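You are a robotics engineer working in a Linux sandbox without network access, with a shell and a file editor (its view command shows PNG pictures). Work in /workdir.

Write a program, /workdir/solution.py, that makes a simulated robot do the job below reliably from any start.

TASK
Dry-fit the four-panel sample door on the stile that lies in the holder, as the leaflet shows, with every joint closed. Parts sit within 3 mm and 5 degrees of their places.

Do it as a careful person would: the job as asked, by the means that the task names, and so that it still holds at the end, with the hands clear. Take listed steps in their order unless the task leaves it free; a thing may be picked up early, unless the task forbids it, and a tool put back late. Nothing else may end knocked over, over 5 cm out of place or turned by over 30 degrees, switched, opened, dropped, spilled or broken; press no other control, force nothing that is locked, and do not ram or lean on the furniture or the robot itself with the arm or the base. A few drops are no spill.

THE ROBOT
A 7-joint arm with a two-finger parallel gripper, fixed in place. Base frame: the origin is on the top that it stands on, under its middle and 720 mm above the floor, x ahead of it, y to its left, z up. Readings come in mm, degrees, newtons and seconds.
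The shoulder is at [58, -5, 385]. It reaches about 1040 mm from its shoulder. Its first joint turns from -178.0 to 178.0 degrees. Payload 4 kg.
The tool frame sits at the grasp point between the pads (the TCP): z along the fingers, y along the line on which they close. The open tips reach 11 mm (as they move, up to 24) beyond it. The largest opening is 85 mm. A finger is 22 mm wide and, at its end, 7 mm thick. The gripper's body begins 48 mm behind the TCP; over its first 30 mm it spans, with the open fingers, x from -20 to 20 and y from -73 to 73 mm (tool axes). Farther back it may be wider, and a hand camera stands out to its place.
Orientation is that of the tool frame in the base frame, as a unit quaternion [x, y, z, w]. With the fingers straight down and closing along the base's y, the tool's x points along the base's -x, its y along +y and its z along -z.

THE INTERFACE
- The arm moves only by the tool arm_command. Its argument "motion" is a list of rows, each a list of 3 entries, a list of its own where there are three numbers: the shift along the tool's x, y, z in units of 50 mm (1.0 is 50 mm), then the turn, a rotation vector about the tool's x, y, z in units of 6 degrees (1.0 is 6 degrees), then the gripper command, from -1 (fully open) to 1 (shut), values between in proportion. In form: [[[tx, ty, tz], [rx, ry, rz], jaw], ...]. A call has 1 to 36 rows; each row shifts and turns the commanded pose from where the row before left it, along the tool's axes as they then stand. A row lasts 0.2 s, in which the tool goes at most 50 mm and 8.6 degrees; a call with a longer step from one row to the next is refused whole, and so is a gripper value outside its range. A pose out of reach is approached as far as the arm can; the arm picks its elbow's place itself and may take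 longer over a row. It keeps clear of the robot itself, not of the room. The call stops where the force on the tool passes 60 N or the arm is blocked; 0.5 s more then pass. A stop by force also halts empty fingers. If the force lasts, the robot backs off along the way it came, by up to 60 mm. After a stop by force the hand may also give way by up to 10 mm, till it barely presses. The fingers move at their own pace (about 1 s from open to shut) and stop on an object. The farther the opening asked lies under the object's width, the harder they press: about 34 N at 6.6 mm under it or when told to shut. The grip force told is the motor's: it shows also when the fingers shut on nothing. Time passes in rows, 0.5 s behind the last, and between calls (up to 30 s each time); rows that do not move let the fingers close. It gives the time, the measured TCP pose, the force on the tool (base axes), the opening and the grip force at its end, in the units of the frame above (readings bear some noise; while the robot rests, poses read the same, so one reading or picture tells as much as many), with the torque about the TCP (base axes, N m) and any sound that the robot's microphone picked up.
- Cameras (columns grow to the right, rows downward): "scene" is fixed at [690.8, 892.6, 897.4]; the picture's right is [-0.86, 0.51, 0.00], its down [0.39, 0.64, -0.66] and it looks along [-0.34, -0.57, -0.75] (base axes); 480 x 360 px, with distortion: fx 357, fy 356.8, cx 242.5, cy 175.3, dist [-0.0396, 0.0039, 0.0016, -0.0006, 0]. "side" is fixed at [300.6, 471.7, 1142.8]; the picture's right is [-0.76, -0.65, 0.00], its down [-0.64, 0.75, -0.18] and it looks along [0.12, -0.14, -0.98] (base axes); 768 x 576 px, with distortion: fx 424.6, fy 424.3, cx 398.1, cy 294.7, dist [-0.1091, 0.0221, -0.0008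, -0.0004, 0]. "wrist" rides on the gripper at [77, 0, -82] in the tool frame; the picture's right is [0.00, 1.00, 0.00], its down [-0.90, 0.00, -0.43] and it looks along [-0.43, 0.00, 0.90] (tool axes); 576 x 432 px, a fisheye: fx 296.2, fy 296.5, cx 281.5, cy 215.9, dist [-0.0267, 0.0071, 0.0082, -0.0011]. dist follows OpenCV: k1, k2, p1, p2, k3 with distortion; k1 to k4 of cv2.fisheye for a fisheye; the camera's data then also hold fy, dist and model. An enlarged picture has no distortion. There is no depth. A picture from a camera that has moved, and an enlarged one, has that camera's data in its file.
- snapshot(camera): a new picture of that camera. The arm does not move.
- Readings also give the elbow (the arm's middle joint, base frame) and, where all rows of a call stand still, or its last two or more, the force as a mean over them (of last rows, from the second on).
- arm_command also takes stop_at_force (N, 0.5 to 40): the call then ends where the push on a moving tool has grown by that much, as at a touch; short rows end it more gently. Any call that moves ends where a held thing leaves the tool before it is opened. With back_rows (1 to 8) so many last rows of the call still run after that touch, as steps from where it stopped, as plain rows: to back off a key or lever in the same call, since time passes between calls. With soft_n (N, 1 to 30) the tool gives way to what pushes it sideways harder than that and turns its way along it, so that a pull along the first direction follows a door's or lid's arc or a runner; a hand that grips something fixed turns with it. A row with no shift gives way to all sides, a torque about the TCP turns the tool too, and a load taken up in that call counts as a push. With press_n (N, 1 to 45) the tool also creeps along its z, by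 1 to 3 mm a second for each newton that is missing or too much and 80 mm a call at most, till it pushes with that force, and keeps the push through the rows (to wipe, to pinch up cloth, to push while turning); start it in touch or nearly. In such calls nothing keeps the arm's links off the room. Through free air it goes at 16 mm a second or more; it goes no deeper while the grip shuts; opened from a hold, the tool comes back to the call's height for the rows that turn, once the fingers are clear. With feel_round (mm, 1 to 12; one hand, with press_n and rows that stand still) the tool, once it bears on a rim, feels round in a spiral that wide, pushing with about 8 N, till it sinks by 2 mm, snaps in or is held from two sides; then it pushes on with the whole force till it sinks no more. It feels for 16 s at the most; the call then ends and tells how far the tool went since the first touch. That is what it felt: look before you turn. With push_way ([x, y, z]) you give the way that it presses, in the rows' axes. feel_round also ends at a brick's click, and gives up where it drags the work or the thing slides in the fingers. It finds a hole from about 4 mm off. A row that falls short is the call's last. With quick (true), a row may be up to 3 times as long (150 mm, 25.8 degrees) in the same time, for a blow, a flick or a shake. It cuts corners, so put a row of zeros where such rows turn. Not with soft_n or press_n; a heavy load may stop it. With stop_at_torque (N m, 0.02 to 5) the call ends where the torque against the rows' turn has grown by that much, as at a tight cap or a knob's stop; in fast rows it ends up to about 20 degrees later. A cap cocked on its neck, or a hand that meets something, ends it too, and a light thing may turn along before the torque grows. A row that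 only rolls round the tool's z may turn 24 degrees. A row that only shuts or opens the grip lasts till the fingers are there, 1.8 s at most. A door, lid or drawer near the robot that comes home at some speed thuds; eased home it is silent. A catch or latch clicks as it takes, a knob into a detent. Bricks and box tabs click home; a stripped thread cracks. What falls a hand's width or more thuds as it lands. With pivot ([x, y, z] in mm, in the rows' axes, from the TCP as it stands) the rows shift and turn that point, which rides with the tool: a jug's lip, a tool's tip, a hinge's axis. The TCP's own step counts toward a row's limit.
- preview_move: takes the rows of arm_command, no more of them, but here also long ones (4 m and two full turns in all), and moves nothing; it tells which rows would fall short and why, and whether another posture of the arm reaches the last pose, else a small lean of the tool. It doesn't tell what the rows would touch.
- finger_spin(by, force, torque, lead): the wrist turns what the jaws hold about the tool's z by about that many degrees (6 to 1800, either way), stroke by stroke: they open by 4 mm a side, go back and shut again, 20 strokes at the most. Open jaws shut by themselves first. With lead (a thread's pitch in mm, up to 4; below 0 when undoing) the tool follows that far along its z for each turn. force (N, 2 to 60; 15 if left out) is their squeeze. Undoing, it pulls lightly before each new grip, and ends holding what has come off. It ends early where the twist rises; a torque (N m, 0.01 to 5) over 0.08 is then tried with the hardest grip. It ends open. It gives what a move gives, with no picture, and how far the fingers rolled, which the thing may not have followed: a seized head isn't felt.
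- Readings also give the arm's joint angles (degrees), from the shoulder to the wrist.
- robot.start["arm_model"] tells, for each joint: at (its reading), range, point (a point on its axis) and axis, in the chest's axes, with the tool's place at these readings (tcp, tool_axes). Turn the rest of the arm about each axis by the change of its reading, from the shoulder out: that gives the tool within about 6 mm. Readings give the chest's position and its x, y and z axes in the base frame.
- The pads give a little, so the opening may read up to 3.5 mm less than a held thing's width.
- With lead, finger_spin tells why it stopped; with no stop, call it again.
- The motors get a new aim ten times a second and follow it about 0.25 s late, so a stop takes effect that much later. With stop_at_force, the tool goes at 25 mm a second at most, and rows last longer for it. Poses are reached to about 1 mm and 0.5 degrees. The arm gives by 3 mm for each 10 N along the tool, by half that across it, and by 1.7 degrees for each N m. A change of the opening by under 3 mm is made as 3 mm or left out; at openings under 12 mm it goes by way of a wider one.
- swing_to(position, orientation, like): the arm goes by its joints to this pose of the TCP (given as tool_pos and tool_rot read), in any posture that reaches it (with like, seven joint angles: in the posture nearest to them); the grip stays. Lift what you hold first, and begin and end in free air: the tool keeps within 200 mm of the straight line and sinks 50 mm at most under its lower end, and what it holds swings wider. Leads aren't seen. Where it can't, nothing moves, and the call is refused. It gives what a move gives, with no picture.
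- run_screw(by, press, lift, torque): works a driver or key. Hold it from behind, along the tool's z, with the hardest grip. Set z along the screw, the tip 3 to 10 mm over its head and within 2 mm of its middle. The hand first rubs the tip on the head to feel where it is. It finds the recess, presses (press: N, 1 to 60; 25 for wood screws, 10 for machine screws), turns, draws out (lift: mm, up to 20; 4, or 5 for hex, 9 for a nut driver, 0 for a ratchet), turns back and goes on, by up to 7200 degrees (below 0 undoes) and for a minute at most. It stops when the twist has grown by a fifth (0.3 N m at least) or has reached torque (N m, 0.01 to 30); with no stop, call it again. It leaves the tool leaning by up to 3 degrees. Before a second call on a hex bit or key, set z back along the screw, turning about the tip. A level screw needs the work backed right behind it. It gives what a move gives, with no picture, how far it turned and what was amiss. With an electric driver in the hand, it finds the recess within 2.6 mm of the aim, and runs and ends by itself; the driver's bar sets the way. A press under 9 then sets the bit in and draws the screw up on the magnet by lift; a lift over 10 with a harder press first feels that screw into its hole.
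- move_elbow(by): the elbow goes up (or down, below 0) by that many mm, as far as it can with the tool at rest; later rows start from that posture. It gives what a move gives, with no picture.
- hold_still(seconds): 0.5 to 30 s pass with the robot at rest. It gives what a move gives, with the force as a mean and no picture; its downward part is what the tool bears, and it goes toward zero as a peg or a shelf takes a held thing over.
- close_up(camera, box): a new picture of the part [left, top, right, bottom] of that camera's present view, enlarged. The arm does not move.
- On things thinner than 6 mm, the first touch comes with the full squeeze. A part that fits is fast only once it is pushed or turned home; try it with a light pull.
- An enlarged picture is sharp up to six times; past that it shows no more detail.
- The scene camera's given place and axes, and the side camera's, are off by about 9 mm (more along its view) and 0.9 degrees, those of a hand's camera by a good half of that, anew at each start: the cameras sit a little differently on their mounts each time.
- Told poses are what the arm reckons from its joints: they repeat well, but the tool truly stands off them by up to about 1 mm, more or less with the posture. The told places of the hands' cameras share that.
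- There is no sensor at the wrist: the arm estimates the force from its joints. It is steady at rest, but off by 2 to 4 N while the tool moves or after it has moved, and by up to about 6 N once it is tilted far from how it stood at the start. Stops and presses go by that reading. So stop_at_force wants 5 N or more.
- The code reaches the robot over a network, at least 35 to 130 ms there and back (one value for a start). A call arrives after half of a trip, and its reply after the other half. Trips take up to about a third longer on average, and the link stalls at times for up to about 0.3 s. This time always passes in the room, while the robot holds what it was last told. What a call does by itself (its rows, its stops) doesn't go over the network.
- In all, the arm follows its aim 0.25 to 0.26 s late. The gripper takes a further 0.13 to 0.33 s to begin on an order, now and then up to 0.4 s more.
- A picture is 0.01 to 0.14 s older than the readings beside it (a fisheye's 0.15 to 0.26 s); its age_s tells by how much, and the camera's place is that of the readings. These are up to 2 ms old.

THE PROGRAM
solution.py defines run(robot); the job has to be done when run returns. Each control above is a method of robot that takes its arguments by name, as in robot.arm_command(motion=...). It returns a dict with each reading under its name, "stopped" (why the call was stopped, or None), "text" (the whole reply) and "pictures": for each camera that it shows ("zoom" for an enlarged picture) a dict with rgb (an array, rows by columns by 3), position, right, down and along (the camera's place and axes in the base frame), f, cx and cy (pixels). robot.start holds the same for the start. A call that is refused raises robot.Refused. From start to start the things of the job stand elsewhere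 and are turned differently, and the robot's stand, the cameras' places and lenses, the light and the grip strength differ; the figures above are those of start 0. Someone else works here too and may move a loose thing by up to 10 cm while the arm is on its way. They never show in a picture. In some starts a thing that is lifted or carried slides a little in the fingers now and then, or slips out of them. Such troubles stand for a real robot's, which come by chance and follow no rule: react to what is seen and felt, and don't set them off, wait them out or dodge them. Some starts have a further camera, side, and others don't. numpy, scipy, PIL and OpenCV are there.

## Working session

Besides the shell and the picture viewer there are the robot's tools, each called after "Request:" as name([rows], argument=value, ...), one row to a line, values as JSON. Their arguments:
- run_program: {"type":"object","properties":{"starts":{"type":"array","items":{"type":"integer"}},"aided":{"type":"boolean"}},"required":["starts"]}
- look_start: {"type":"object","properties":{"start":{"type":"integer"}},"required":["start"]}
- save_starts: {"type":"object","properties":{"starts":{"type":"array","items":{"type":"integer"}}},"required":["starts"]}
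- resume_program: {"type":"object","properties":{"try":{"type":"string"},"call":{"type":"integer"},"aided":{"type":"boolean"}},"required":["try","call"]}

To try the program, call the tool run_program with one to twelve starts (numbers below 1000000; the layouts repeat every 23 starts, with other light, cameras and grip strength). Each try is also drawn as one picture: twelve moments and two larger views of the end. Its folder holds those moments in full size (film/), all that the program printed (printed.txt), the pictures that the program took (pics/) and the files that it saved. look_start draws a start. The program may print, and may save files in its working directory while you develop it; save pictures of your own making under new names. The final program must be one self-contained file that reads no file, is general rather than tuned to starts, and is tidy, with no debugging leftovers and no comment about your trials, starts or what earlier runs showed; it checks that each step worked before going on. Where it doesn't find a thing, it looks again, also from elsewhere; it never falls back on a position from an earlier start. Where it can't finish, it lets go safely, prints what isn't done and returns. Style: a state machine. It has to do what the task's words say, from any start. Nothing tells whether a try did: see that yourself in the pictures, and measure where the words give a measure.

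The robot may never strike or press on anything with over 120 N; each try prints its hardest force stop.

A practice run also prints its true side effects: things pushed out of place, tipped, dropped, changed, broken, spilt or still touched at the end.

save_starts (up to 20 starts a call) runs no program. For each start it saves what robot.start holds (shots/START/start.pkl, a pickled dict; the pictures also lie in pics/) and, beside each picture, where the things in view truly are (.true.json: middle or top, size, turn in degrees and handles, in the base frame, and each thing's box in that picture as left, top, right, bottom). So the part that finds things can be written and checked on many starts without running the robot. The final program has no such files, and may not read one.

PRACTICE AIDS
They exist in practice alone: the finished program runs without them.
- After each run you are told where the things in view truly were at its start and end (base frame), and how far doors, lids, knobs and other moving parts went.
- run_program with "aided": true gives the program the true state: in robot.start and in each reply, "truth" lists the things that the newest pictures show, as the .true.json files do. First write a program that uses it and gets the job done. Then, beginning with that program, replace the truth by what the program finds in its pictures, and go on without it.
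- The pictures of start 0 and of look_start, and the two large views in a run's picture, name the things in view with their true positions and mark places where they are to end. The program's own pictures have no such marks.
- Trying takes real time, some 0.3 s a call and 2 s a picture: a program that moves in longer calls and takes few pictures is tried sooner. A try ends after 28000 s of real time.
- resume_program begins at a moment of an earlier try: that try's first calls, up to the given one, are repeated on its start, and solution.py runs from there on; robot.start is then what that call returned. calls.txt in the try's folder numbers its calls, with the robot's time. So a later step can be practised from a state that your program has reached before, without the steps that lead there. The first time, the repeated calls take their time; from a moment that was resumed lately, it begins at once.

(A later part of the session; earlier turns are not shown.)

```bash
cd /workdir && cat src/c_survey.py src/d_arm.py
```

```text
# ----------------------------------------------------------------------------
# Survey: finding things on the bench without a guess
# ----------------------------------------------------------------------------

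class Survey:
    """Pictures laid flat onto level planes, in which the top outlines of things are sought."""

    CELL = 3.0
    BINS = 12

    def __init__(self, views, middle=(250, 0), half=900):
        self.views = views
        self.origin = np.asarray(middle[:2], float) - half
        steps = np.arange(0, 2 * half, self.CELL)
        self.grid = np.stack(np.meshgrid(steps, steps), -1) + self.origin
        self.planes = {}
        self.bench, self.bare = self.find_bench()
        self.open = self.bench & ~self.bare

    def flatten(self, view, z):
        """The picture as it falls on the plane at height z, and where that is valid."""
        points = np.dstack([self.grid, np.full(self.grid.shape[:2], z)])
        pixels = view.project(points)
        cells = np.clip(pixels, 0, view.size - 1).astype(int)
        valid = view.shows(pixels) & view.clear()[cells[..., 1], cells[..., 0]]
        return view.sample(pixels, 0.7), valid

    def find_bench(self):
        """The cells within the bench top, and those where its green shows."""
        bare = np.zeros(self.grid.shape[:2], bool)
        for view in self.views:
            flat, valid = self.flatten(view, 0.0)
            bare |= valid & is_green(flat)
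        bare = cv2.morphologyEx(bare.astype(np.uint8), cv2.MORPH_OPEN, np.ones((3, 3)))
        _, labels, stats, _ = cv2.connectedComponentsWithStats(bare)
        large = np.isin(labels, 1 + np.flatnonzero(stats[1:, cv2.CC_STAT_AREA] > 400))
        bench = np.zeros_like(bare)
        if large.any():
            cv2.fillConvexPoly(bench, cv2.convexHull(cv2.findNonZero(large.astype(np.uint8))), 1)
        return cv2.dilate(bench, np.ones((21, 21))) > 0, bare > 0

    def edges(self, z):
        """For each direction of a normal, how plainly the pictures show an edge at this height."""
        if z not in self.planes:
            angles = np.pi * np.arange(self.BINS) / self.BINS
            total = np.zeros((self.BINS, *self.grid.shape[:2]), np.float32)
            count = np.zeros(self.grid.shape[:2], np.float32)
            for view in self.views:
                flat, valid = self.flatten(view, z)
                gx, gy = (cv2.Sobel(flat, cv2.CV_32F, *axis) / 8 for axis in ((1, 0), (0, 1)))
                xx, xy, yy = (gx * gx).sum(2), (gx * gy).sum(2), (gy * gy).sum(2)
                strength = np.sqrt(xx + yy)
                strength = valid * strength / (strength + 12) / (xx + yy + 1e-3)
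                for k, angle in enumerate(angles):
                    agree = (xx - yy) * float(np.cos(2 * angle)) + 2 * xy * float(np.sin(2 * angle))
                    total[k] += np.maximum(agree * strength, 0)
                count += valid
            total /= np.maximum(count, 1)
            self.planes[z] = np.stack([cv2.GaussianBlur(t, (0, 0), 0.8) for t in total])
        return self.planes[z]

    def cells(self, points):
        return np.rint((np.asarray(points)[..., :2] - self.origin) / self.CELL).astype(np.int32)

    def cover(self, things, view=None, margin=0):
        """The cells that lie under things, or behind them as a picture has it."""
        covered = np.zeros(self.bare.shape, np.uint8)
        for corners in (apply(pose, solid) for shape, pose in things for solid in shape.solids):
            if view is not None:
                eye = view.pose[:3, 3]
                corners = eye + (corners - eye) * eye[2] / np.maximum(eye[2] - corners[:, 2:], 20)
            cv2.fillConvexPoly(covered, cv2.convexHull(self.cells(corners)), 1)
        return cv2.dilate(covered, np.ones((2 * margin + 1,) * 2)) > 0

    def claim(self, shape, pose):
        """Leave the room that a known thing takes out of further searches."""
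        self.open &= ~self.cover([(shape, pose)])

    def stands_free(self, shape, pose):
        """Whether the bench shows round most of a place, and not within it."""
        rim = np.array([(x, y, 0) for x in np.linspace(-1, 1, 9) for y in (-1, 1)] + [(-1, 0, 0), (1, 0, 0)])
        shares = []
        for points in (rim * (shape.high + 9), rim * (shape.high - 7)):
            columns, rows = np.clip(self.cells(apply(pose, points)), 0, len(self.bare) - 1).T
            shares.append(self.bare[rows, columns].mean())
        return shares[0] > 0.4 and shares[1] < 0.3

    def candidates(self, outline, count=4):
        """The likeliest places, as (score, pose on the bench), of an outline of (z, length, width, x, y)."""
        height, width = self.bare.shape
        spots = np.flatnonzero(self.open)
        if not len(spots):
            return []
        sides = []
        for z, length, across, x, y in outline:
            for axis, (run, gap) in enumerate(((length, across), (across, length))):
                marks = np.linspace(-0.45, 0.45, int(np.clip(run / 14, 3, 14))) * run
                points = np.array(list(itertools.product(marks, (-gap / 2, gap / 2))))
                sides.append((z, axis, (points[:, ::-1] if axis else points) + (x, y)))
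        yaws = np.arange(0, 180, 1.5 if outline[0][1] > 300 else 3.0)
        best, best_yaw = np.zeros(len(spots)), np.zeros(len(spots))
        for yaw in yaws:
            sums, weights = np.zeros((2, len(spots)), np.float32), np.zeros(2)
            for z, axis, points in sides:
                normal = round((yaw + 90 * (1 - axis)) * self.BINS / 180) % self.BINS
                plane = self.edges(z)[normal].ravel()
                steps = np.rint(points @ spin(z=yaw)[:2, :2].T / self.CELL).astype(int) @ (1, width)
                for step in steps:
                    sums[axis] += plane.take(spots + step, mode="clip")
                weights[axis] += len(steps)
            score = np.sqrt(sums[0] * sums[1] / weights.prod())
            best_yaw[score > best] = yaw
            best = np.maximum(best, score)
        places, found = self.grid.reshape(-1, 2)[spots], []
        for _ in range(count):
            k = best.argmax()
            found.append((float(best[k]), shift(*places[k]) @ spin(z=best_yaw[k])))
            best[norm(places - places[k]) < 15] = 0
        return found


class Hull:
    """The room over the bench, with the votes of the pictures on where a thing is.

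    Each picture votes along its lines of sight: for, where it shows the colour of
    the thing, and against, where it shows the bench.
    """

    LAYER = 4.0
    LAYERS = 68

    def __init__(self, survey, maps, things=()):
        self.survey = survey
        self.size = np.array([survey.CELL, survey.CELL, self.LAYER])
        self.origin = np.r_[survey.origin, -self.LAYER / 2]
        self.votes = np.zeros((self.LAYERS, *survey.bare.shape), np.float32)
        for view, votes in zip(survey.views, maps):
            x, y, z = (view.pose[:3, 3] - self.origin) / self.size
            for k, layer in enumerate(self.votes):
                scale = z / max(z - k, 5)
                warp = np.array([[scale, 0, x * (1 - scale)], [0, scale, y * (1 - scale)]])
                layer += cv2.warpAffine(votes, warp, layer.shape, flags=cv2.INTER_LINEAR | cv2.WARP_INVERSE_MAP)
        self.votes[0] = -len(maps)
        for shape, pose in things:
            corners = self.cells(apply(pose, shape.corners()))
            cells = np.mgrid[tuple(map(slice, corners.min(0), corners.max(0) + 1))].reshape(3, -1).T
            inside = shape.distance(apply(inverse(pose), cells * self.size + self.origin)) < -1
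            self.votes[tuple(cells[inside].T[::-1])] = -len(maps)

    def cells(self, points):
        cells = np.rint((points - self.origin) / self.size).astype(int)
        return np.clip(cells, 0, np.array(self.votes.shape[::-1]) - 1)

    def likely_places(self, count, random):
        """Points over the bench, drawn where the votes are high."""
        votes = (self.votes * self.survey.bench).ravel()
        cells = np.flatnonzero(votes > 0.3 * max(votes.max(), 1))
        if not len(cells):
            return np.zeros((0, 3))
        drawn = random.choice(cells, count, p=votes[cells] ** 3 / (votes[cells] ** 3).sum())
        return np.column_stack(np.unravel_index(drawn, self.votes.shape)[::-1]) * self.size + self.origin

    def search(self, shape, count):
        """The poses of a shape that gather the most votes."""
        random, body, turns = np.random.default_rng(0), shape.body(100), Rotation.random(20000, 0)
        places = self.likely_places(len(turns), random)
        if not len(places):
            return []
        places -= turns.apply(random.choice(body, len(turns))) / 2
        swing = 1 / np.maximum(np.sqrt((shape.high ** 2).sum() - shape.high ** 2), 25)
        for size, keep in ((14, 400), (10, 200), (7, 100), (5, 60), (3.5, 40), (2.5, 30), (2, 20), (0, count)):
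            points = np.einsum("nij,pj->npi", turns.as_matrix(), body) + places[:, None]
            scores = self.votes[tuple(self.cells(points).T[::-1])].mean(0) - places[:, 2] / 400
            best = self.distinct(np.argsort(-scores)[:2500], places, turns, shape.high, keep)
            if size:
                jumps = random.normal(size=(6000, 6)) * size * random.uniform(0.2, 1, (6000, 1))
                jumps[:len(best)] = 0
                best = np.resize(best, len(jumps))
                places = places[best] + jumps[:, :3]
                turns = turns[best] * Rotation.from_rotvec(jumps[:, 3:] * swing)
        note("hull", scores[best].round(2))
        return [pose_of(places[k], np.degrees(turns[k].as_rotvec())) for k in best]

    @staticmethod
    def distinct(order, places, turns, half, count):
        """The first few in the order that differ in where they are or how they lie."""
        axes = turns[order].as_matrix()
        spread = np.einsum("nij,j,nkj->nik", axes, half, axes).reshape(-1, 9)
        marks, kept = np.hstack([places[order], spread]), []
        while len(order) and len(kept) < count:
            kept.append(order[0])
            far = norm(marks - marks[0]) > 9
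            order, marks = order[far], marks[far]
        return np.array(kept)


def wood_maps(survey, parts, racks, others):
    """Votes for the pale wood of the door where none of the known parts accounts for it."""
    flats, zones = [], []
    for view in survey.views:
        flat, valid = survey.flatten(view, 0.0)
        red, green, blue = np.moveaxis(flat, -1, 0)
        bins = np.dstack([flat.mean(2) / 16, (red - green + 30) / 5, (red - blue + 30) / 8])
        zone = np.select([~valid, survey.cover(parts, view), survey.cover(parts, view, 2),
                          survey.cover(others, view, 3), survey.cover(racks, view, 2)], [0, 1, 0, 0, 2], 3)
        flats.append((np.clip(bins, 0, 19).astype(int) @ (400, 20, 1), valid & is_green(flat)))
        zones.append(zone)
    colours, green = map(np.array, zip(*flats))
    zones = np.array(zones)
    shares = np.array([np.bincount(colours[(zones == zone) & ~green], minlength=8000) for zone in range(4)])
    shares = gaussian_filter((shares / (shares.sum(1, keepdims=True) + 1)).reshape(4, 20, 20, 20), (0, 1, 0.7, 0.7))
    shares = shares.reshape(4, -1)
    pale = np.clip(3 * shares[1] / (shares[1] + shares + 1e-4) - 1.2, 0, 1)
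    return np.where(green, -2, pale[zones, colours] * (zones >= 2)).astype(np.float32)


def find_leaflet(survey):
    """The pose of the leaflet in which its face covers the most white, and the least else, in the pictures."""
    random, maps = np.random.default_rng(0), []
    for view in survey.views:
        white = (view.rgb.min(2) > 0.82 * np.percentile(view.rgb.min(2), 99.5)).astype(np.uint8)
        white = cv2.morphologyEx(white, cv2.MORPH_OPEN, np.ones((3, 3)))
        white = cv2.morphologyEx(white, cv2.MORPH_CLOSE, np.ones((13, 13))) & ~is_green(view.rgb)
        maps.append(np.pad(view.clear() * (2.0 * white - 1), 1))
    across, up = random.uniform(-1, 1, (2, 150))
    face = np.column_stack([across, up, (1 + up) / 2]) * LEAFLET.high
    cloud = np.column_stack([random.choice(survey.grid[survey.bench], 3000), random.uniform(0, 360, 3000)])
    for size, keep in ((30, 60), (15, 20), (7, 5), (3, 1), (0, 1)):
        turns = Rotation.from_euler("z", cloud[:, 2:], degrees=True)
        points = np.einsum("nij,pj->npi", turns.as_matrix(), face) + (cloud * (1, 1, 0))[:, None]
        normals, scores = turns.apply((0, -LEAFLET.high[2], 2 * LEAFLET.high[1])), 0
        for view, votes in zip(survey.views, maps):
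            rays = view.pose[:3, 3] - points
            area = np.maximum((rays * normals[:, None]).sum(2), 0) / norm(rays) ** 3
            pixels = np.clip(view.project(points) + 1, 0, view.size + 1).astype(int)
            scores = scores + (area * votes[pixels[..., 1], pixels[..., 0]]).sum(1)
        best = cloud[np.argsort(-scores)[:keep]]
        cloud = np.resize(best, (600, 3)) + size * random.normal(size=(600, 3)) * (1, 1, 0.3)
    return Fit(survey.views, LEAFLET, shift(*best[0, :2]) @ spin(z=best[0, 2]), (12, 12, 0.5, 0.1, 0.1, 4)).pose


def is_green(rgb):
    red, green, blue = np.moveaxis(rgb, -1, 0)
    return (green > 1.12 * red + 2) & (green > 0.98 * blue)


HOLDER_OUTLINE = ([(STILE_TOP, STILE_LENGTH, THICK, 0, 0), (12, 470, 100, 0, 0)]
                  + [(36, 22, 67, s * 224, 0) for s in (-1, 1)]
                  + [(36, 89, 67, s * 145.5, 0) for s in (-1, 1)])
STILE_OUTLINE = [(STILE_HEIGHT, STILE_LENGTH, THICK, 0, 0)]
MUNTIN_OUTLINE = {bay: [(MUNTIN_HEIGHT, width - 2, THICK, 0, 0)] for bay, width in BAY_WIDTH.items()}
BLOCK_OUTLINE = [(34, 100, 270, 0, 0)]
STAND_OUTLINE = [(SLOT_FLOOR, 130, 220, 0, 0)] + [(SLOT_TOP, 130, 23, 0, y) for y in STAND_SLOTS]


# ----------------------------------------------------------------------------
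# The arm: reach, moves and pictures
# ----------------------------------------------------------------------------

class Trouble(Exception):
    """A step did not work out."""


class Arm:
    """The robot, with the pose that it was last told (aim) and the pose that it reads (pose)."""

    FULL_OPENING = 85.0

    def __init__(self, robot):
        self.robot = robot
        model = robot.start["arm_model"]
        shoulder, elbow, wrist = (np.array(model["point"][i]) for i in (1, 3, 5))
        self.shoulder = np.array([*model["point"][0][:2], shoulder[2]]) + robot.start["chest position"]
        self.links = norm(np.array([elbow - shoulder, wrist - elbow, model["tcp"] - wrist]))
        self.limits = np.array(model["range"])
        self.jaw = -1.0
        self.read(robot.start)
        self.aim = self.pose
        self.lenses = {name: View(robot.start["pictures"][name]) for name in ("wrist", "scene")}
        self.camera = inverse(self.pose) @ self.lenses["wrist"].told
        self.mounts = {"wrist": np.eye(4)}      # how each calibrated camera sits, from its told pose
        self.anchors = {}                       # shifts that make a camera agree with the place at hand

    def read(self, reply):
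        self.reply = reply
        self.pose = pose_of(reply["tool_pos"], np.degrees(Rotation.from_quat(reply["tool_rot"]).as_rotvec()))
        self.force = np.array(reply.get("mean force", reply["wrist_force"]), float)
        self.opening = reply["gripper_width"]
        self.stopped = reply.get("stopped")

    # -- reach

    def wrist(self, tool):
        return tool[:3, 3] - self.links[2] * tool[:3, 2]

    def posture(self, tool):
        """Joint angles for a tool pose with the elbow up, and the room left to the joint limits."""
        upper, fore, _ = self.links
        x, y, z = self.wrist(tool) - self.shoulder
        cosine = (x * x + y * y + z * z - upper ** 2 - fore ** 2) / (2 * upper * fore)
        elbow = np.arccos(np.clip(cosine, -1, 1))
        base = np.arctan2(y, x)
        lift = np.arctan2(np.hypot(x, y), z) - np.arctan2(fore * np.sin(elbow), upper + fore * np.cos(elbow))
        base, lift, elbow = np.degrees([base, lift, elbow])
        rest = (spin(y=-lift - elbow) @ spin(z=-base) @ tool @ spin(z=180))[:3, :3]
        roll, pitch, turn = np.degrees([np.arctan2(rest[1, 2], rest[0, 2]), np.arccos(np.clip(rest[2, 2], -1, 1)),
                                        np.arctan2(rest[2, 1], -rest[2, 0])])
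        joints = np.array([base, lift, 0, elbow, -roll, pitch, -turn])
        room = np.minimum(joints - self.limits[:, 0], self.limits[:, 1] - joints)
        return joints, min(*room[[1, 5, 6]], 110 + base, 98 - base, lift + 8, elbow - 22,
                           2.5 * (self.limits[3, 1] - elbow), 110 - abs(roll), pitch - 12)

    def room(self, *tools):
        return min(self.posture(tool)[1] for tool in tools)

    def forearm(self, tool):
        """Points along the forearm, from the wrist on."""
        base, lift, _, elbow = self.posture(tool)[0][:4]
        return self.wrist(tool) - np.outer((0, 70, 140, 210), (spin(z=base) @ spin(y=lift + elbow))[:3, 2])

    def bearing(self, point):
        return float(np.degrees(np.arctan2(*(np.asarray(point)[:2] - self.shoulder[:2])[::-1])))

    def way_to(self, goal, step, turn):
        """Poses from here to the goal, in which the hand keeps off the base and the wrist never winds up."""
        def describe(tool, roll):
            swing = np.cross((0, 0, -1), tool[:3, 2])
            swing *= tilt_of(tool) / max(norm(swing), 1e-9)
            wound = self.bearing(self.wrist(tool)) + roll
            return np.r_[tool[:3, 3], swing[:2], wound + wrap(yaw_of(spin(*-swing) @ tool) - wound)]

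        def offsets(tool):
            return np.array([tool[:2, 3], self.wrist(tool)[:2]]) - self.shoulder[:2]

        start = describe(self.aim, self.reply["joint angles"][6])
        end = describe(goal, self.posture(goal)[0][6])
        nearest = np.min([norm(offsets(self.aim)), norm(offsets(goal)), (200, 260)], 0)
        most_back = min(self.posture(self.aim)[0][1], self.posture(goal)[0][1], 0) - 2
        count = int(np.ceil(max(norm((end - start)[:3]) / step, norm((end - start)[3:]) / turn, 1)))
        poses = []
        for x, y, z, *swing, yaw in np.linspace(start, end, count + 1)[1:]:
            tool = shift(x, y, z) @ spin(*swing) @ hand_down(yaw)
            points = offsets(tool)
            outward = points[0] / norm(points[0])
            short = np.maximum(nearest ** 2 - norm(points) ** 2, 0)
            push = (np.sqrt((points @ outward) ** 2 + short) - np.abs(points @ outward)).max()
            while self.posture(shift(*(push * outward)) @ tool)[0][1] < most_back:
                push += 10
            poses.append(shift(*(push * outward)) @ tool)
        return poses

    def looking_at(self, point, yaw, lean, distance, ahead=0.0):
        """The tool pose that has the point this far from the camera, so many degrees above its axis."""
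        tool = hand_down(yaw, lean)
        sight = apply(tool @ self.camera @ spin(x=ahead), (0, 0, distance))
        return shift(*(point - sight)) @ tool

    # -- moves

    def follow(self, poses, step=30.0, turn=6.0, rest=1, **options):
        """Go through the poses in straight rows; False if a call was stopped on the way."""
        rows, last = [], self.aim
        for goal in poses:
            start, twist = last, between(last, goal)
            count = int(np.ceil(max(norm(twist[:3]) / step, norm(twist[3:]) / turn, 1e-6)))
            for k in range(1, count + 1):
                pose = start @ from_twist(twist * k / count)
                rows.append((between(last, pose), pose))
                last = pose
        rows += [(np.zeros(6), last)] * rest
        for first in range(0, len(rows), 36):
            batch = rows[first:first + 36]
            motion = [[(t[:3] / 50).tolist(), (t[3:] / 6).tolist(), self.jaw] for t, _ in batch]
            self.read(self.robot.arm_command(motion=motion, **options))
            self.aim = batch[-1][1]
            error = between(self.aim, self.pose)
            if self.stopped or norm(error[:3]) > 15 or norm(error[3:]) > 5:
                self.aim = self.pose
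                return False
        return True

    def move(self, *poses, **options):
        """Go through free air; being stopped is trouble."""
        if not self.follow(poses, **options):
            raise Trouble(f"the arm stopped short: {self.stopped}")
        error = between(self.aim, self.pose)
        drift = np.r_[0.3 * error[:3] if norm(error[:3]) < 1.2 else 0.8 * error[:3],
                      error[3:] * (norm(error[3:]) > 0.8)]
        self.aim = self.aim @ from_twist(drift)

    def raise_elbow(self):
        """Bring the elbow back up where it has swung out sideways."""
        lift = self.posture(self.aim)[0][1]
        sunk = self.shoulder[2] + self.links[0] * np.cos(np.radians(lift)) - self.reply["elbow"][2]
        if sunk > 25:
            self.read(self.robot.move_elbow(by=float(sunk)))
            note("elbow", sunk, self.reply["joint angles"], self.stopped, between(self.aim, self.pose))

    def unwind(self):
        """Take the usual posture, if the joints have strayed far from it."""
        joints, room = self.posture(self.aim)
        if room > 0 and np.abs(joints - self.reply["joint angles"]).max() > 100:
            self.read(self.robot.swing_to(position=self.aim[:3, 3].tolist(), like=joints.tolist(),
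                                          orientation=Rotation.from_matrix(self.aim[:3, :3]).as_quat().tolist()))
            self.aim = self.pose

    def wait(self, seconds):
        self.read(self.robot.hold_still(seconds=seconds))

    def set_jaw(self, opening):
        """The opening that the fingers take during the next move."""
        self.jaw = float(np.clip(1 - 2 * opening / self.FULL_OPENING, -1, 1))

    def grip(self, opening):
        self.set_jaw(opening)
        self.follow([], rest=4)

    # -- pictures

    def snapshot(self, camera="wrist"):
        return self.placed(View(self.robot.snapshot(camera=camera)["pictures"][camera]), camera)

    def close_up(self, points, margin=10.0, camera="wrist"):
        """An enlarged picture round some points."""
        lens = self.lenses[camera]
        if camera == "wrist":
            lens.told = self.pose @ self.camera
        frame = self.placed(lens, camera).frame(points, margin)
        return self.placed(View(self.robot.close_up(camera=camera, box=frame)["pictures"]["zoom"]), camera)

    def placed(self, view, camera):
        """The view with its camera's true pose, and with the hand in its way."""
        view.pose = self.anchors.get(camera, np.eye(4)) @ view.told @ self.mounts.get(camera, np.eye(4))
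        view.hand = self.pose
        view.blockers = [(hand_shape(round(self.opening), with_camera=camera != "wrist"), self.pose, 1.0)]
        return view
```

```bash
cd /workdir && cat src/e_bench.py src/f_plan.py src/g_steer.py
```

```text
# ----------------------------------------------------------------------------
# The parts of the door and where things are on the bench
# ----------------------------------------------------------------------------

HALF_TURNS = [np.eye(4), spin(x=180), spin(z=180), spin(y=180)]
UPRIGHT, ON_END, ON_SIDE = np.eye(4), spin(y=90), spin(x=90)


@dataclasses.dataclass(eq=False)
class Grip:
    """The tool in a part's frame, and the part's axis and width between the fingers."""
    cost: float
    pose: np.ndarray
    axis: int
    width: float

    def holds(self, opening):
        return self.width - 4.5 < opening < self.width + 2.5


@dataclasses.dataclass(eq=False)
class Place:
    """The seat, a slot or a spot: a level frame under a part, and the part's pose in that frame."""
    cost: float
    kind: str
    site: np.ndarray
    rest: np.ndarray

    @property
    def target(self):
        return self.site @ self.rest


class Part:
    """A piece of the door, with its seat in the frame of the stile in the holder."""

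    def __init__(self, step, kind, size, shape, x, z):
        self.step, self.kind, self.size, self.shape = step, kind, size, shape
        self.name = f"{size} {kind} (step {step})"
        self.seat = shift(x, 0, z)
        self.tenoned = kind in ("rail", "stile")
        self.twins = HALF_TURNS[:1 if kind == "stile" else 2 if size in ("wide", "narrow") else 4]
        self.gates = self.find_gates()
        self.clear = self.gates[0] + (0 if self.tenoned else TENON)     # the height at which it clears the door
        self.pose = None        # in the base frame, while that is known
        self.held = None        # in the tool frame, while it is in the fingers
        self.astray = False     # it no longer stands as it was laid out
        self.fitted = False

    def find_gates(self):
        """The heights over its seat at which it has to find an opening."""
        if self.tenoned:
            return [TENON, TENON - GROOVE_DEPTH]
        shoulder = STILE_HEIGHT / 2 + RAIL - self.seat[2, 3] - self.shape.low[2]
        return [shoulder] + [shoulder - GROOVE_DEPTH] * (self.kind == "muntin")

    def resting(self, turn):
        """Its pose over a level frame on which it rests, turned so."""
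        return at_height(turn, -apply(turn, self.shape.corners())[:, 2].min())

    def fitting_grips(self):
        """Ways to hold it while it goes into the door."""
        if self.kind == "rail":
            return [Grip((lean + 28) / 5, shift(z=RAIL / 2 - 12) @ hand_down(side, lean), 0, RAIL_WIDTH[self.size])
                    for lean in (-28, -18, -8, 4) for side in (-90, 90)] + self.any_grips()
        half, width = self.shape.high[0], 2 * self.shape.high[1]
        tips = self.shape.high[2] - {"panel": 32, "muntin": 21, "stile": 27}[self.kind]
        grips = []
        for lean, x in itertools.product((0, 10, 15, 20, 25, 30, -12), (0, 15, 24, 31, 38, 45)):
            if x <= (0 if self.kind == "stile" else half - 24):
                pose = shift(x, 0, tips) @ hand_down(0, lean) @ shift(z=-finger_reach(width))
                end_hidden = apply(pose, HAND_CAMERA)[0] < half + 8
                cost = abs(lean) / 8 + x / 20 + 3 * end_hidden
                grips += [Grip(cost, turn @ pose, 1, width) for turn in (UPRIGHT, spin(z=180))]
        return grips

    def any_grips(self):
        """Ways to hold it across either of its narrow sides, from square over it to straight at its end."""
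        half, units = self.shape.high, np.eye(3)
        long = int(half.argmax())
        farthest = min(half[long] - 32, 48)
        grips = []
        for axis, side, end in itertools.product({0, 1, 2} - {long}, (1, -1), (1, -1)[:1 + (self.kind == "stile")]):
            deep, frame = 3 - long - axis, np.eye(4)
            frame[:3, :3] = np.column_stack([end * units[long], np.cross(side * units[deep], end * units[long]),
                                             side * units[deep]])
            for lean, along, shallow in itertools.product((0, 15, 30, 45, 55, 62, 75, 90), (0, 0.5, 1), (0, 7)):
                over_bench = 2 + 11.5 * np.sin(np.radians(lean)) * (lean < 70) - half[deep]
                tips = max(half[deep] - 32, over_bench) + shallow
                if shallow and (tips > half[deep] - 6 or self.kind == "panel"):
                    continue
                for camera in (0, 180):
                    pose = (frame @ shift(along * farthest, 0, tips) @ spin(y=lean) @ hand_down(camera)
                            @ shift(z=-finger_reach(2 * half[axis])))
                    grips.append(Grip(10 + 2 * abs(along - lean / 62) + shallow / 2, pose, axis, 2 * half[axis]))
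        return grips


def door_parts():
    """The parts in the order of the leaflet's steps."""
    floor = STILE_HEIGHT / 2 - GROOVE_DEPTH
    core = MUNTIN_HEIGHT - 2 * GROOVE_DEPTH
    parts = [Part(2, "rail", name, RAILS[name], x, (STILE_HEIGHT + RAIL) / 2) for name, x in RAIL_PLACE.items()]
    for step, kind, shapes, z in ((3, "panel", PANELS, floor + PANEL_HEIGHT / 2),
                                  (4, "muntin", MUNTINS, floor + PANEL_HEIGHT + core / 2),
                                  (5, "panel", PANELS, floor + core + 1.5 * PANEL_HEIGHT)):
        parts += [Part(step, kind, bay, shapes[bay], x, z) for bay, x in BAY_PLACE.items()]
    return parts + [Part(6, "stile", "top", TOP_STILE, 0, STILE_HEIGHT + RAIL)]


class Bench:
    """What is known of the things on the bench."""

    ON_BENCH = (4, 4, 1.5, 0.2, 0.2, 2)

    def __init__(self):
        self.parts = door_parts()
        self.door = None
        self.calibrated = False
        self.fixtures = {ROBOT_PLATE: np.eye(4)}
        self.survey = None
        self.level = None       # the cells of the survey where a part could be put down

    def things(self, *without):
        """Shapes and poses of all that is known, without some parts or shapes."""
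        known = list(self.fixtures.items())
        if self.door is not None:
            known += [(STILE, self.door), (HOLDER, at_height(self.door, 0))]
        known += [(p.shape, p.pose) for p in self.parts if p.pose is not None and p not in without]
        return [(shape, pose) for shape, pose in known if shape not in without]

    def near(self, point, *without, within=260):
        return [(shape, pose) for shape, pose in self.things(*without)
                if shape.distance(apply(inverse(pose), [point]))[0] < within]

    def rails(self):
        return [part for part in self.parts if part.kind == "rail"]

    def loose(self):
        return [part for part in self.parts if not part.fitted]

    def laid_out(self, kind):
        return [part for part in self.loose() if part.kind == kind and not part.astray]

    # -- finding things as they are laid out

    def find_door(self, views, middle):
        """Find the stile in the holder, and which way round it lies."""
        for _, holder in Survey(views, middle, 400).candidates(HOLDER_OUTLINE, 3):
            fits = [Fit([view], STILE, raised(holder, STILE_TOP - STILE_HEIGHT / 2), (6, 6, 5, 0.5, 0.5, 1),
                        [(HOLDER, holder)]) for view in views]
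            fits = [fit for fit in fits if fit.score > 0.85 and fit.count > 300]
            darker = sum(mortise_contrast(fit.views[0], fit.pose) for fit in fits)
            if abs(darker) > 20:
                x, y, _ = np.mean([fit.pose[:3, 3] for fit in fits], 0)
                self.door = shift(x, y, STILE_TOP - STILE_HEIGHT / 2) @ spin(z=yaw_of(holder) + 180 * (darker < 0))
                return True
        return False

    def find_loose_parts(self, views):
        """Find the parts that stand in their racks or on the bench; those that don't show have no pose."""
        self.survey = survey = Survey(views, self.door[:3, 3], 700)
        survey.claim(HOLDER, at_height(self.door, 0))
        before = {part: part.pose for part in self.loose() if not part.astray}
        for part in before:
            part.pose = None
        self.fixtures[LEAFLET] = find_leaflet(survey)
        for kind, rack, outline, slots, floor in (("rail", BLOCK, BLOCK_OUTLINE, BLOCK_SLOTS, 34 - TENON),
                                                  ("panel", STAND, STAND_OUTLINE, STAND_SLOTS, SLOT_FLOOR)):
            places = [self.fixtures.pop(rack, None)] + [pose for _, pose in survey.candidates(outline, 3)]
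            pose = self.best_place(rack, places, 0.55)
            if pose is not None:
                self.fixtures[rack] = pose
                self.share_out(self.laid_out(kind), [pose @ shift(0, y, floor) for y in slots])
        flat = self.laid_out("stile") + self.laid_out("muntin")[::-1]
        for part in flat:
            outline = STILE_OUTLINE if part.kind == "stile" else MUNTIN_OUTLINE[part.size]
            places = [self.along_door(pose) @ part.resting(UPRIGHT) for _, pose in survey.candidates(outline, 12)
                      if survey.stands_free(part.shape, pose)]
            part.pose = self.best_place(part.shape, [before[part]] + places[:4], 0.75)
        self.level = survey.bare | survey.cover([(p.shape, p.pose) for p in flat if p.pose is not None], margin=4)

    def along_door(self, pose):
        """The pose, turned end for end if its x runs against that of the door."""
        return pose @ spin(z=180 * (pose[:3, 0] @ self.door[:3, 0] < 0))

    def best_place(self, shape, places, least):
        fits = [Fit(self.survey.views, shape, pose, self.ON_BENCH, self.near(pose[:3, 3]))
                for pose in places if pose is not None]
        best = max(fits, key=lambda fit: fit.score + fit.support[:2].min(), default=None)
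        note("place", [(round(f.score, 2), f.support[:2].round(2)) for f in fits])
        if best is None or best.score < least:
            return None
        self.survey.claim(shape, best.pose)
        return best.pose

    def share_out(self, parts, slots):
        """Tell which of the parts stands in which slot of a rack."""
        if not parts:
            return
        fits = {shape: [Fit(self.survey.views, shape, raised(slot, shape.high[2]), (1.5, 1.5, 1, 0.7, 0.7, 0.7),
                            self.near(slot[:3, 3])) for slot in slots] for shape in {part.shape for part in parts}}
        scores = np.array([[(fit.score + fit.support[0]) / 2 for fit in fits[part.shape]] for part in parts])
        note("slots", scores.round(2).tolist())
        for i, j in zip(*linear_sum_assignment(-scores)):
            if scores[i, j] > 0.55:
                parts[i].pose = fits[parts[i].shape][j].pose

    # -- finding a part that lies anyhow

    def guess_fallen(self, part, survey, count):
        """Poses of a part that would account for the wood that shows where none should."""
        racks = [(shape, pose) for shape, pose in self.things() if shape in (HOLDER, BLOCK, STAND)]
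        others = [(shape, pose) for shape, pose in self.things() if shape in (LEAFLET, ROBOT_PLATE)]
        parts = self.things(part, HOLDER, *self.fixtures)
        maps = wood_maps(survey, parts, racks, others + [(ROBOT_POSTS, np.eye(4))])
        return Hull(survey, maps, self.things(part)).search(part.shape, count)

    def fit_fallen(self, part, views, guesses):
        """The best fit of a part from these guesses, with each of its sides up in turn."""
        long = np.eye(3)[part.shape.high.argmax()]
        rolls = {"panel": (0,), "muntin": (0, 90)}.get(part.kind, (0, 90, 180, 270)[:8 // max(len(part.twins), 2)])
        others = self.near(guesses[0][:3, 3], part)
        fits = [Fit(views, part.shape, guess @ spin(*(roll * long)), np.r_[4, 4, 4, 2.5 + 4 * long], others)
                for guess in guesses for roll in rolls]
        note("fallen", [(round(f.score, 2), f.count) for f in fits])
        best = max(fits, key=lambda fit: (fit.score - 0.5) * fit.count)
        return Fit(views, part.shape, best.pose, np.r_[2, 2, 2, 1 + long], others)

    # -- where a part can be put

    def seats(self, part):
        rest = part.resting(UPRIGHT)
        site = self.door @ part.seat @ inverse(rest)
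        return [Place(0, "seat", site @ spin(z=yaw), rest) for yaw in (0, 180)[:1 + (len(part.twins) == 4)]]

    def parking_places(self, part):
        """Slots and spots in which the part would rest safely."""
        in_slots, on_spots = {"rail": ((), (ON_SIDE, ON_END)),
                              "panel": ((UPRIGHT, ON_END), (ON_SIDE,)),
                              "muntin": ((ON_END,), (UPRIGHT, ON_SIDE)),
                              "stile": ((), (UPRIGHT, ON_END, ON_SIDE))}[part.kind]
        places = [Place(0, "slot", self.fixtures[STAND] @ shift(0, y, SLOT_FLOOR), part.resting(turn))
                  for turn in in_slots for y in STAND_SLOTS if STAND in self.fixtures]
        places = [place for place in places if clearance(part.shape, place.target, self.things(part, STAND)) > 5]
        for turn in on_spots:
            rest = part.resting(turn)
            places += [Place(cost, "spot", site, rest) for cost, site in self.free_spots(apply(rest, part.shape.high))]
        return [Place(place.cost, place.kind, place.site, part.resting(place.rest @ turn))
                for place in sorted(places, key=lambda place: place.cost) for turn in HALF_TURNS]

    def free_spots(self, corner):
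        """(cost, level frame) of bare spots that hold a rectangle with this corner."""
        survey = self.survey
        taken = survey.cover([(p.shape, p.pose) for p in self.parts if p.pose is not None and p.held is None])
        room = survey.CELL * cv2.distanceTransform((self.level & ~taken).astype(np.uint8), cv2.DIST_L2, 5)
        middles = survey.grid[::4, ::4][room[::4, ::4] > 20]
        outline = np.array(list(itertools.product(*[np.linspace(-1, 1, 9)] * 2, [0]))) * np.abs(corner)
        spots = []
        for yaw in yaw_of(self.door) + np.arange(0, 180, 30):
            cells = np.clip(survey.cells(middles[:, None] + apply(spin(z=yaw), outline)[:, :2]), 0, len(room) - 1)
            margins = room[cells[..., 1], cells[..., 0]].min(1)
            costs = np.where(margins > 10, np.abs(norm(middles) - 450) / 60 + np.maximum(45 - margins, 0) / 8, np.inf)
            for _ in range(4):
                if costs.min(initial=np.inf) < np.inf:
                    middle = middles[costs.argmin()]
                    spots.append((costs.min(), shift(*middle) @ spin(z=yaw)))
                    costs[norm(middles - middle) < 110] = np.inf
        return spots


def mortise_contrast(view, stile):
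    """How much darker the groove is where only this way round would have mortises."""
    x = np.r_[np.linspace(-166, -152, 6), np.linspace(-28, -4, 10)]
    points = [apply(stile, np.column_stack([side * x, 0 * x, 0 * x + 12])) for side in (1, -1)]
    seen = view.sees(points[0], []) & view.sees(points[1], [])
    if not seen.any():
        return 0.0
    mortise, groove = (view.sample(view.project(p[seen]), 0.7).mean() for p in points)
    return float(groove - mortise)


def groove_evidence(fit):
    """Above zero if a rail's groove shows on the side where its fit has it, below zero if on the other."""
    evidence = 0.0
    for view, (sign, pose) in itertools.product(fit.views, ((1, fit.pose), (-1, fit.pose @ spin(z=180)))):
        probe = Probe(view, fit.shape, pose, fit.others, 4)
        x, y, _ = np.abs(fit.shape.points[probe.index]).T
        in_groove = (y < GROOVE / 2 + 0.1) & (x > fit.shape.high[0] - GROOVE_DEPTH - 0.1)
        evidence += sign * (probe.match(np.zeros(6), 1.0)[1][in_groove] - 0.2).sum()
    note("groove", evidence)
    return evidence


# ----------------------------------------------------------------------------
# Planning: a grip that takes a part to its seat, or to a place on the way there
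# ----------------------------------------------------------------------------

@dataclasses.dataclass
class Plan:
    cost: float
    grip: Grip
    place: Place
    short: float = 0.0          # how far above the place the hand has to let go
    source: np.ndarray = None   # the pose of the part that the grip refers to
    aside: float = 0.0          # how far off centre the open hand comes down


def opening_for(grip, aside=0.0):
    return min(grip.width + (24 if grip.width > 35 else 16) + 2 * abs(aside), Arm.FULL_OPENING)


class Planner:
    """Searches the grips of a part, and the places where it could be put down and taken anew."""

    MOST_TILT = 63.0
    MOST_STOPS = 3

    def __init__(self, arm, bench, part):
        self.arm, self.bench, self.part = arm, bench, part
        self.things = bench.things(part) + [(ROBOT_POSTS, np.eye(4))]
        self.onward = functools.cache(self.onward)
        self.route_from = functools.cache(self.route_from)

    def fitting_grips(self):
        return sorted(self.part.fitting_grips(), key=lambda grip: grip.cost)

    def all_grips(self):
        return sorted(self.part.any_grips(), key=lambda grip: grip.cost)

    def places(self):
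        return self.bench.parking_places(self.part)

    def plan(self):
        """The first leg of the way with the fewest stops from where the part is to its seat."""
        routes = (self.route(self.part.pose, stops) for stops in range(self.MOST_STOPS + 1))
        return next(filter(None, routes), None)

    def parking(self, grip):
        """Where to put the part down from the grip in which it is."""
        return next(filter(None, (self.onward(grip, stops) for stops in (1, 2))), None)

    def route(self, pose, stops):
        best = None
        for grip, twin in itertools.product(self.all_grips if stops else self.fitting_grips, self.part.twins):
            if best and grip.cost >= best.cost:
                break
            source = pose @ twin
            onward = self.within_reach(source @ grip.pose) and self.onward(grip, stops)
            if not onward or best and onward.cost >= best.cost:
                continue
            for aside in (0, 4, -4, 9, -9):
                cost = onward.cost + abs(aside) + self.hand_cost(source, grip, aside, least_gap=1)
                if cost < (best.cost if best else np.inf):
                    best = dataclasses.replace(onward, cost=cost, source=source, aside=aside)
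                if cost < np.inf:
                    break
        return best

    def route_from(self, place, stops):
        return self.route(place.target, stops)

    def onward(self, grip, stops):
        """The best place for a part in this grip, if the seat is to come after so many stops."""
        plans = self.stopovers(grip, stops) if stops else self.seatings(grip)
        return min(itertools.islice(plans, 4), key=lambda plan: plan.cost, default=None)

    def seatings(self, grip):
        for place in self.bench.seats(self.part):
            if self.arm.room(raised(place.target, self.part.clear + 30) @ grip.pose) < 2:
                continue
            for short in range(0, 40, 3) if self.part.step in (3, 4) else (0,):
                cost = grip.cost + short + self.hand_cost(raised(place.target, short), grip)
                if cost < np.inf:
                    yield Plan(cost, grip, place, short)
                    break

    def stopovers(self, grip, stops):
        for place in self.places:
            rest = self.within_reach(place.target @ grip.pose) and self.route_from(place, stops - 1)
            cost = self.hand_cost(place.target, grip) if rest else np.inf
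            if cost < np.inf:
                yield Plan(grip.cost + place.cost + cost + rest.cost, grip, place)

    def within_reach(self, tool):
        return (tilt_of(tool) < self.MOST_TILT and abs(tool[2, 1]) < 0.7
                and self.arm.room(tool, raised(tool, 70), raised(tool, 140)) > 2)

    def hand_cost(self, pose, grip, aside=0.0, least_gap=3.0):
        """How tight it is for the hand at a part with this pose; infinite if it can't get there."""
        tool = pose @ grip.pose @ shift(y=aside)
        if not self.within_reach(tool):
            return np.inf
        opened, shut = hand_shape(round(opening_for(grip, aside))), hand_shape(round(grip.width))
        if min(apply(tool, np.vstack(hand.solids))[:, 2].min() for hand in (opened, shut)) < 1:
            return np.inf
        forearm = self.arm.forearm(tool)
        if any(shape.distance(apply(inverse(place), forearm)).min() < 55 for shape, place in self.things):
            return np.inf
        gap = clearance(shut, tool, self.things, 5.0)
        for back in (0, 20, 55):
            if gap >= least_gap:
                gap = clearance(opened, withdrawn(tool, back), [(self.part.shape, pose)] + self.things, gap)
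        if gap < least_gap:
            return np.inf
        return (1.5 * max(4 - gap, 0) + 0.4 * max(20 - self.arm.room(tool, raised(tool, 70)), 0)
                + (max(tilt_of(tool) - 30, 0) / 12) ** 2)


# ----------------------------------------------------------------------------
# Steering a held part into its place
# ----------------------------------------------------------------------------

class Steering:
    """Takes a held part down over a place, and learns on the way by how much the arm misses."""

    TOUCH = 10.0        # N: ends a move that should meet nothing
    DEPTH = 3.6         # how far a part is eased into an opening

    def __init__(self, arm, part, grip, place, aside):
        self.arm, self.part, self.grip, self.place, self.aside = arm, part, grip, place, np.array(aside)
        self.half_length = np.abs(place.rest[0, :3]) @ part.shape.high
        self.trim = self.last_trim = np.zeros(6)

    def misfit(self):
        """The twist from the place to the held part, taken at its foot."""
        return between(self.place.site, self.arm.pose @ self.part.held @ inverse(self.place.rest))

    def height(self):
        return self.misfit()[2]

    def higher_end(self):
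        misfit = self.misfit()
        return misfit[2] + np.radians(abs(misfit[4])) * self.half_length

    def steer(self, height, gain=(0.5, 0.5, 0.3, 0, 0, 0), **options):
        """Take the part's foot to a height over the place; gives what is missing."""
        goal = np.r_[self.aside, height, 0, 0, 0]
        tool = self.place.site @ from_twist(goal + self.trim) @ self.place.rest @ inverse(self.part.held)
        self.arm.follow([tool], step=6, turn=1.5, rest=2, **options)
        if not self.grip.holds(self.arm.opening):
            raise Trouble("the part slipped out")
        error = goal - self.misfit()
        self.last_trim, self.trim = self.trim, np.clip(self.trim + np.multiply(gain, error), -2, 2)
        note("      steer", goal[:3].round(1), error.round(2), self.arm.force.round(1))
        return error

    def sink(self, height, **options):
        self.steer(height, (0.3, 0.3, 0, 0, 0, 0), **options)

    def square_up(self, height):
        """Turn the part in free air until it stands as it should."""
        slack = np.array([0.5, 1.5, 1]) * np.r_[1, [min(np.degrees(0.35 / self.half_length), 0.4)] * 2]
        for count in range(14):
            error = self.steer(height, (0.5,) * 6)
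            if (np.abs(error[3:]) < slack * (1 + count / 14)).all():
                self.trim[3:] = self.last_trim[3:]
                break

    def ease_in(self, gate):
        """Line the part up just over an opening and ease it in; False if the hand is held up."""
        if self.height() > gate + 14:
            self.steer(gate + 8, stop_at_force=self.TOUCH)
            if self.arm.stopped:
                return False
        height = min(self.height(), gate + 8)
        for count in range(8):
            height = max(height - 2.5, min(height, gate + 2.2) - 0.1)
            error = self.steer(height)
            if height < gate + 2.4 and norm(error[:2]) < 0.3 + 0.04 * count:
                break
        self.trim[:2] = self.last_trim[:2]
        self.sink(gate - 0.8)
        self.sink(gate - self.DEPTH)
        return not self.arm.stopped and self.height() < gate - self.DEPTH / 2

    def lower(self, short, force):
        """Go down until the part bears with this force, or is that far short of its place."""
        for height in np.r_[np.arange(self.height() - 30, short + 8, -30), short or -3.5]:
            self.sink(height, stop_at_force=force)
            if self.arm.stopped:
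                break
        note("seated at", self.misfit().round(2), self.arm.force, self.arm.stopped)
```

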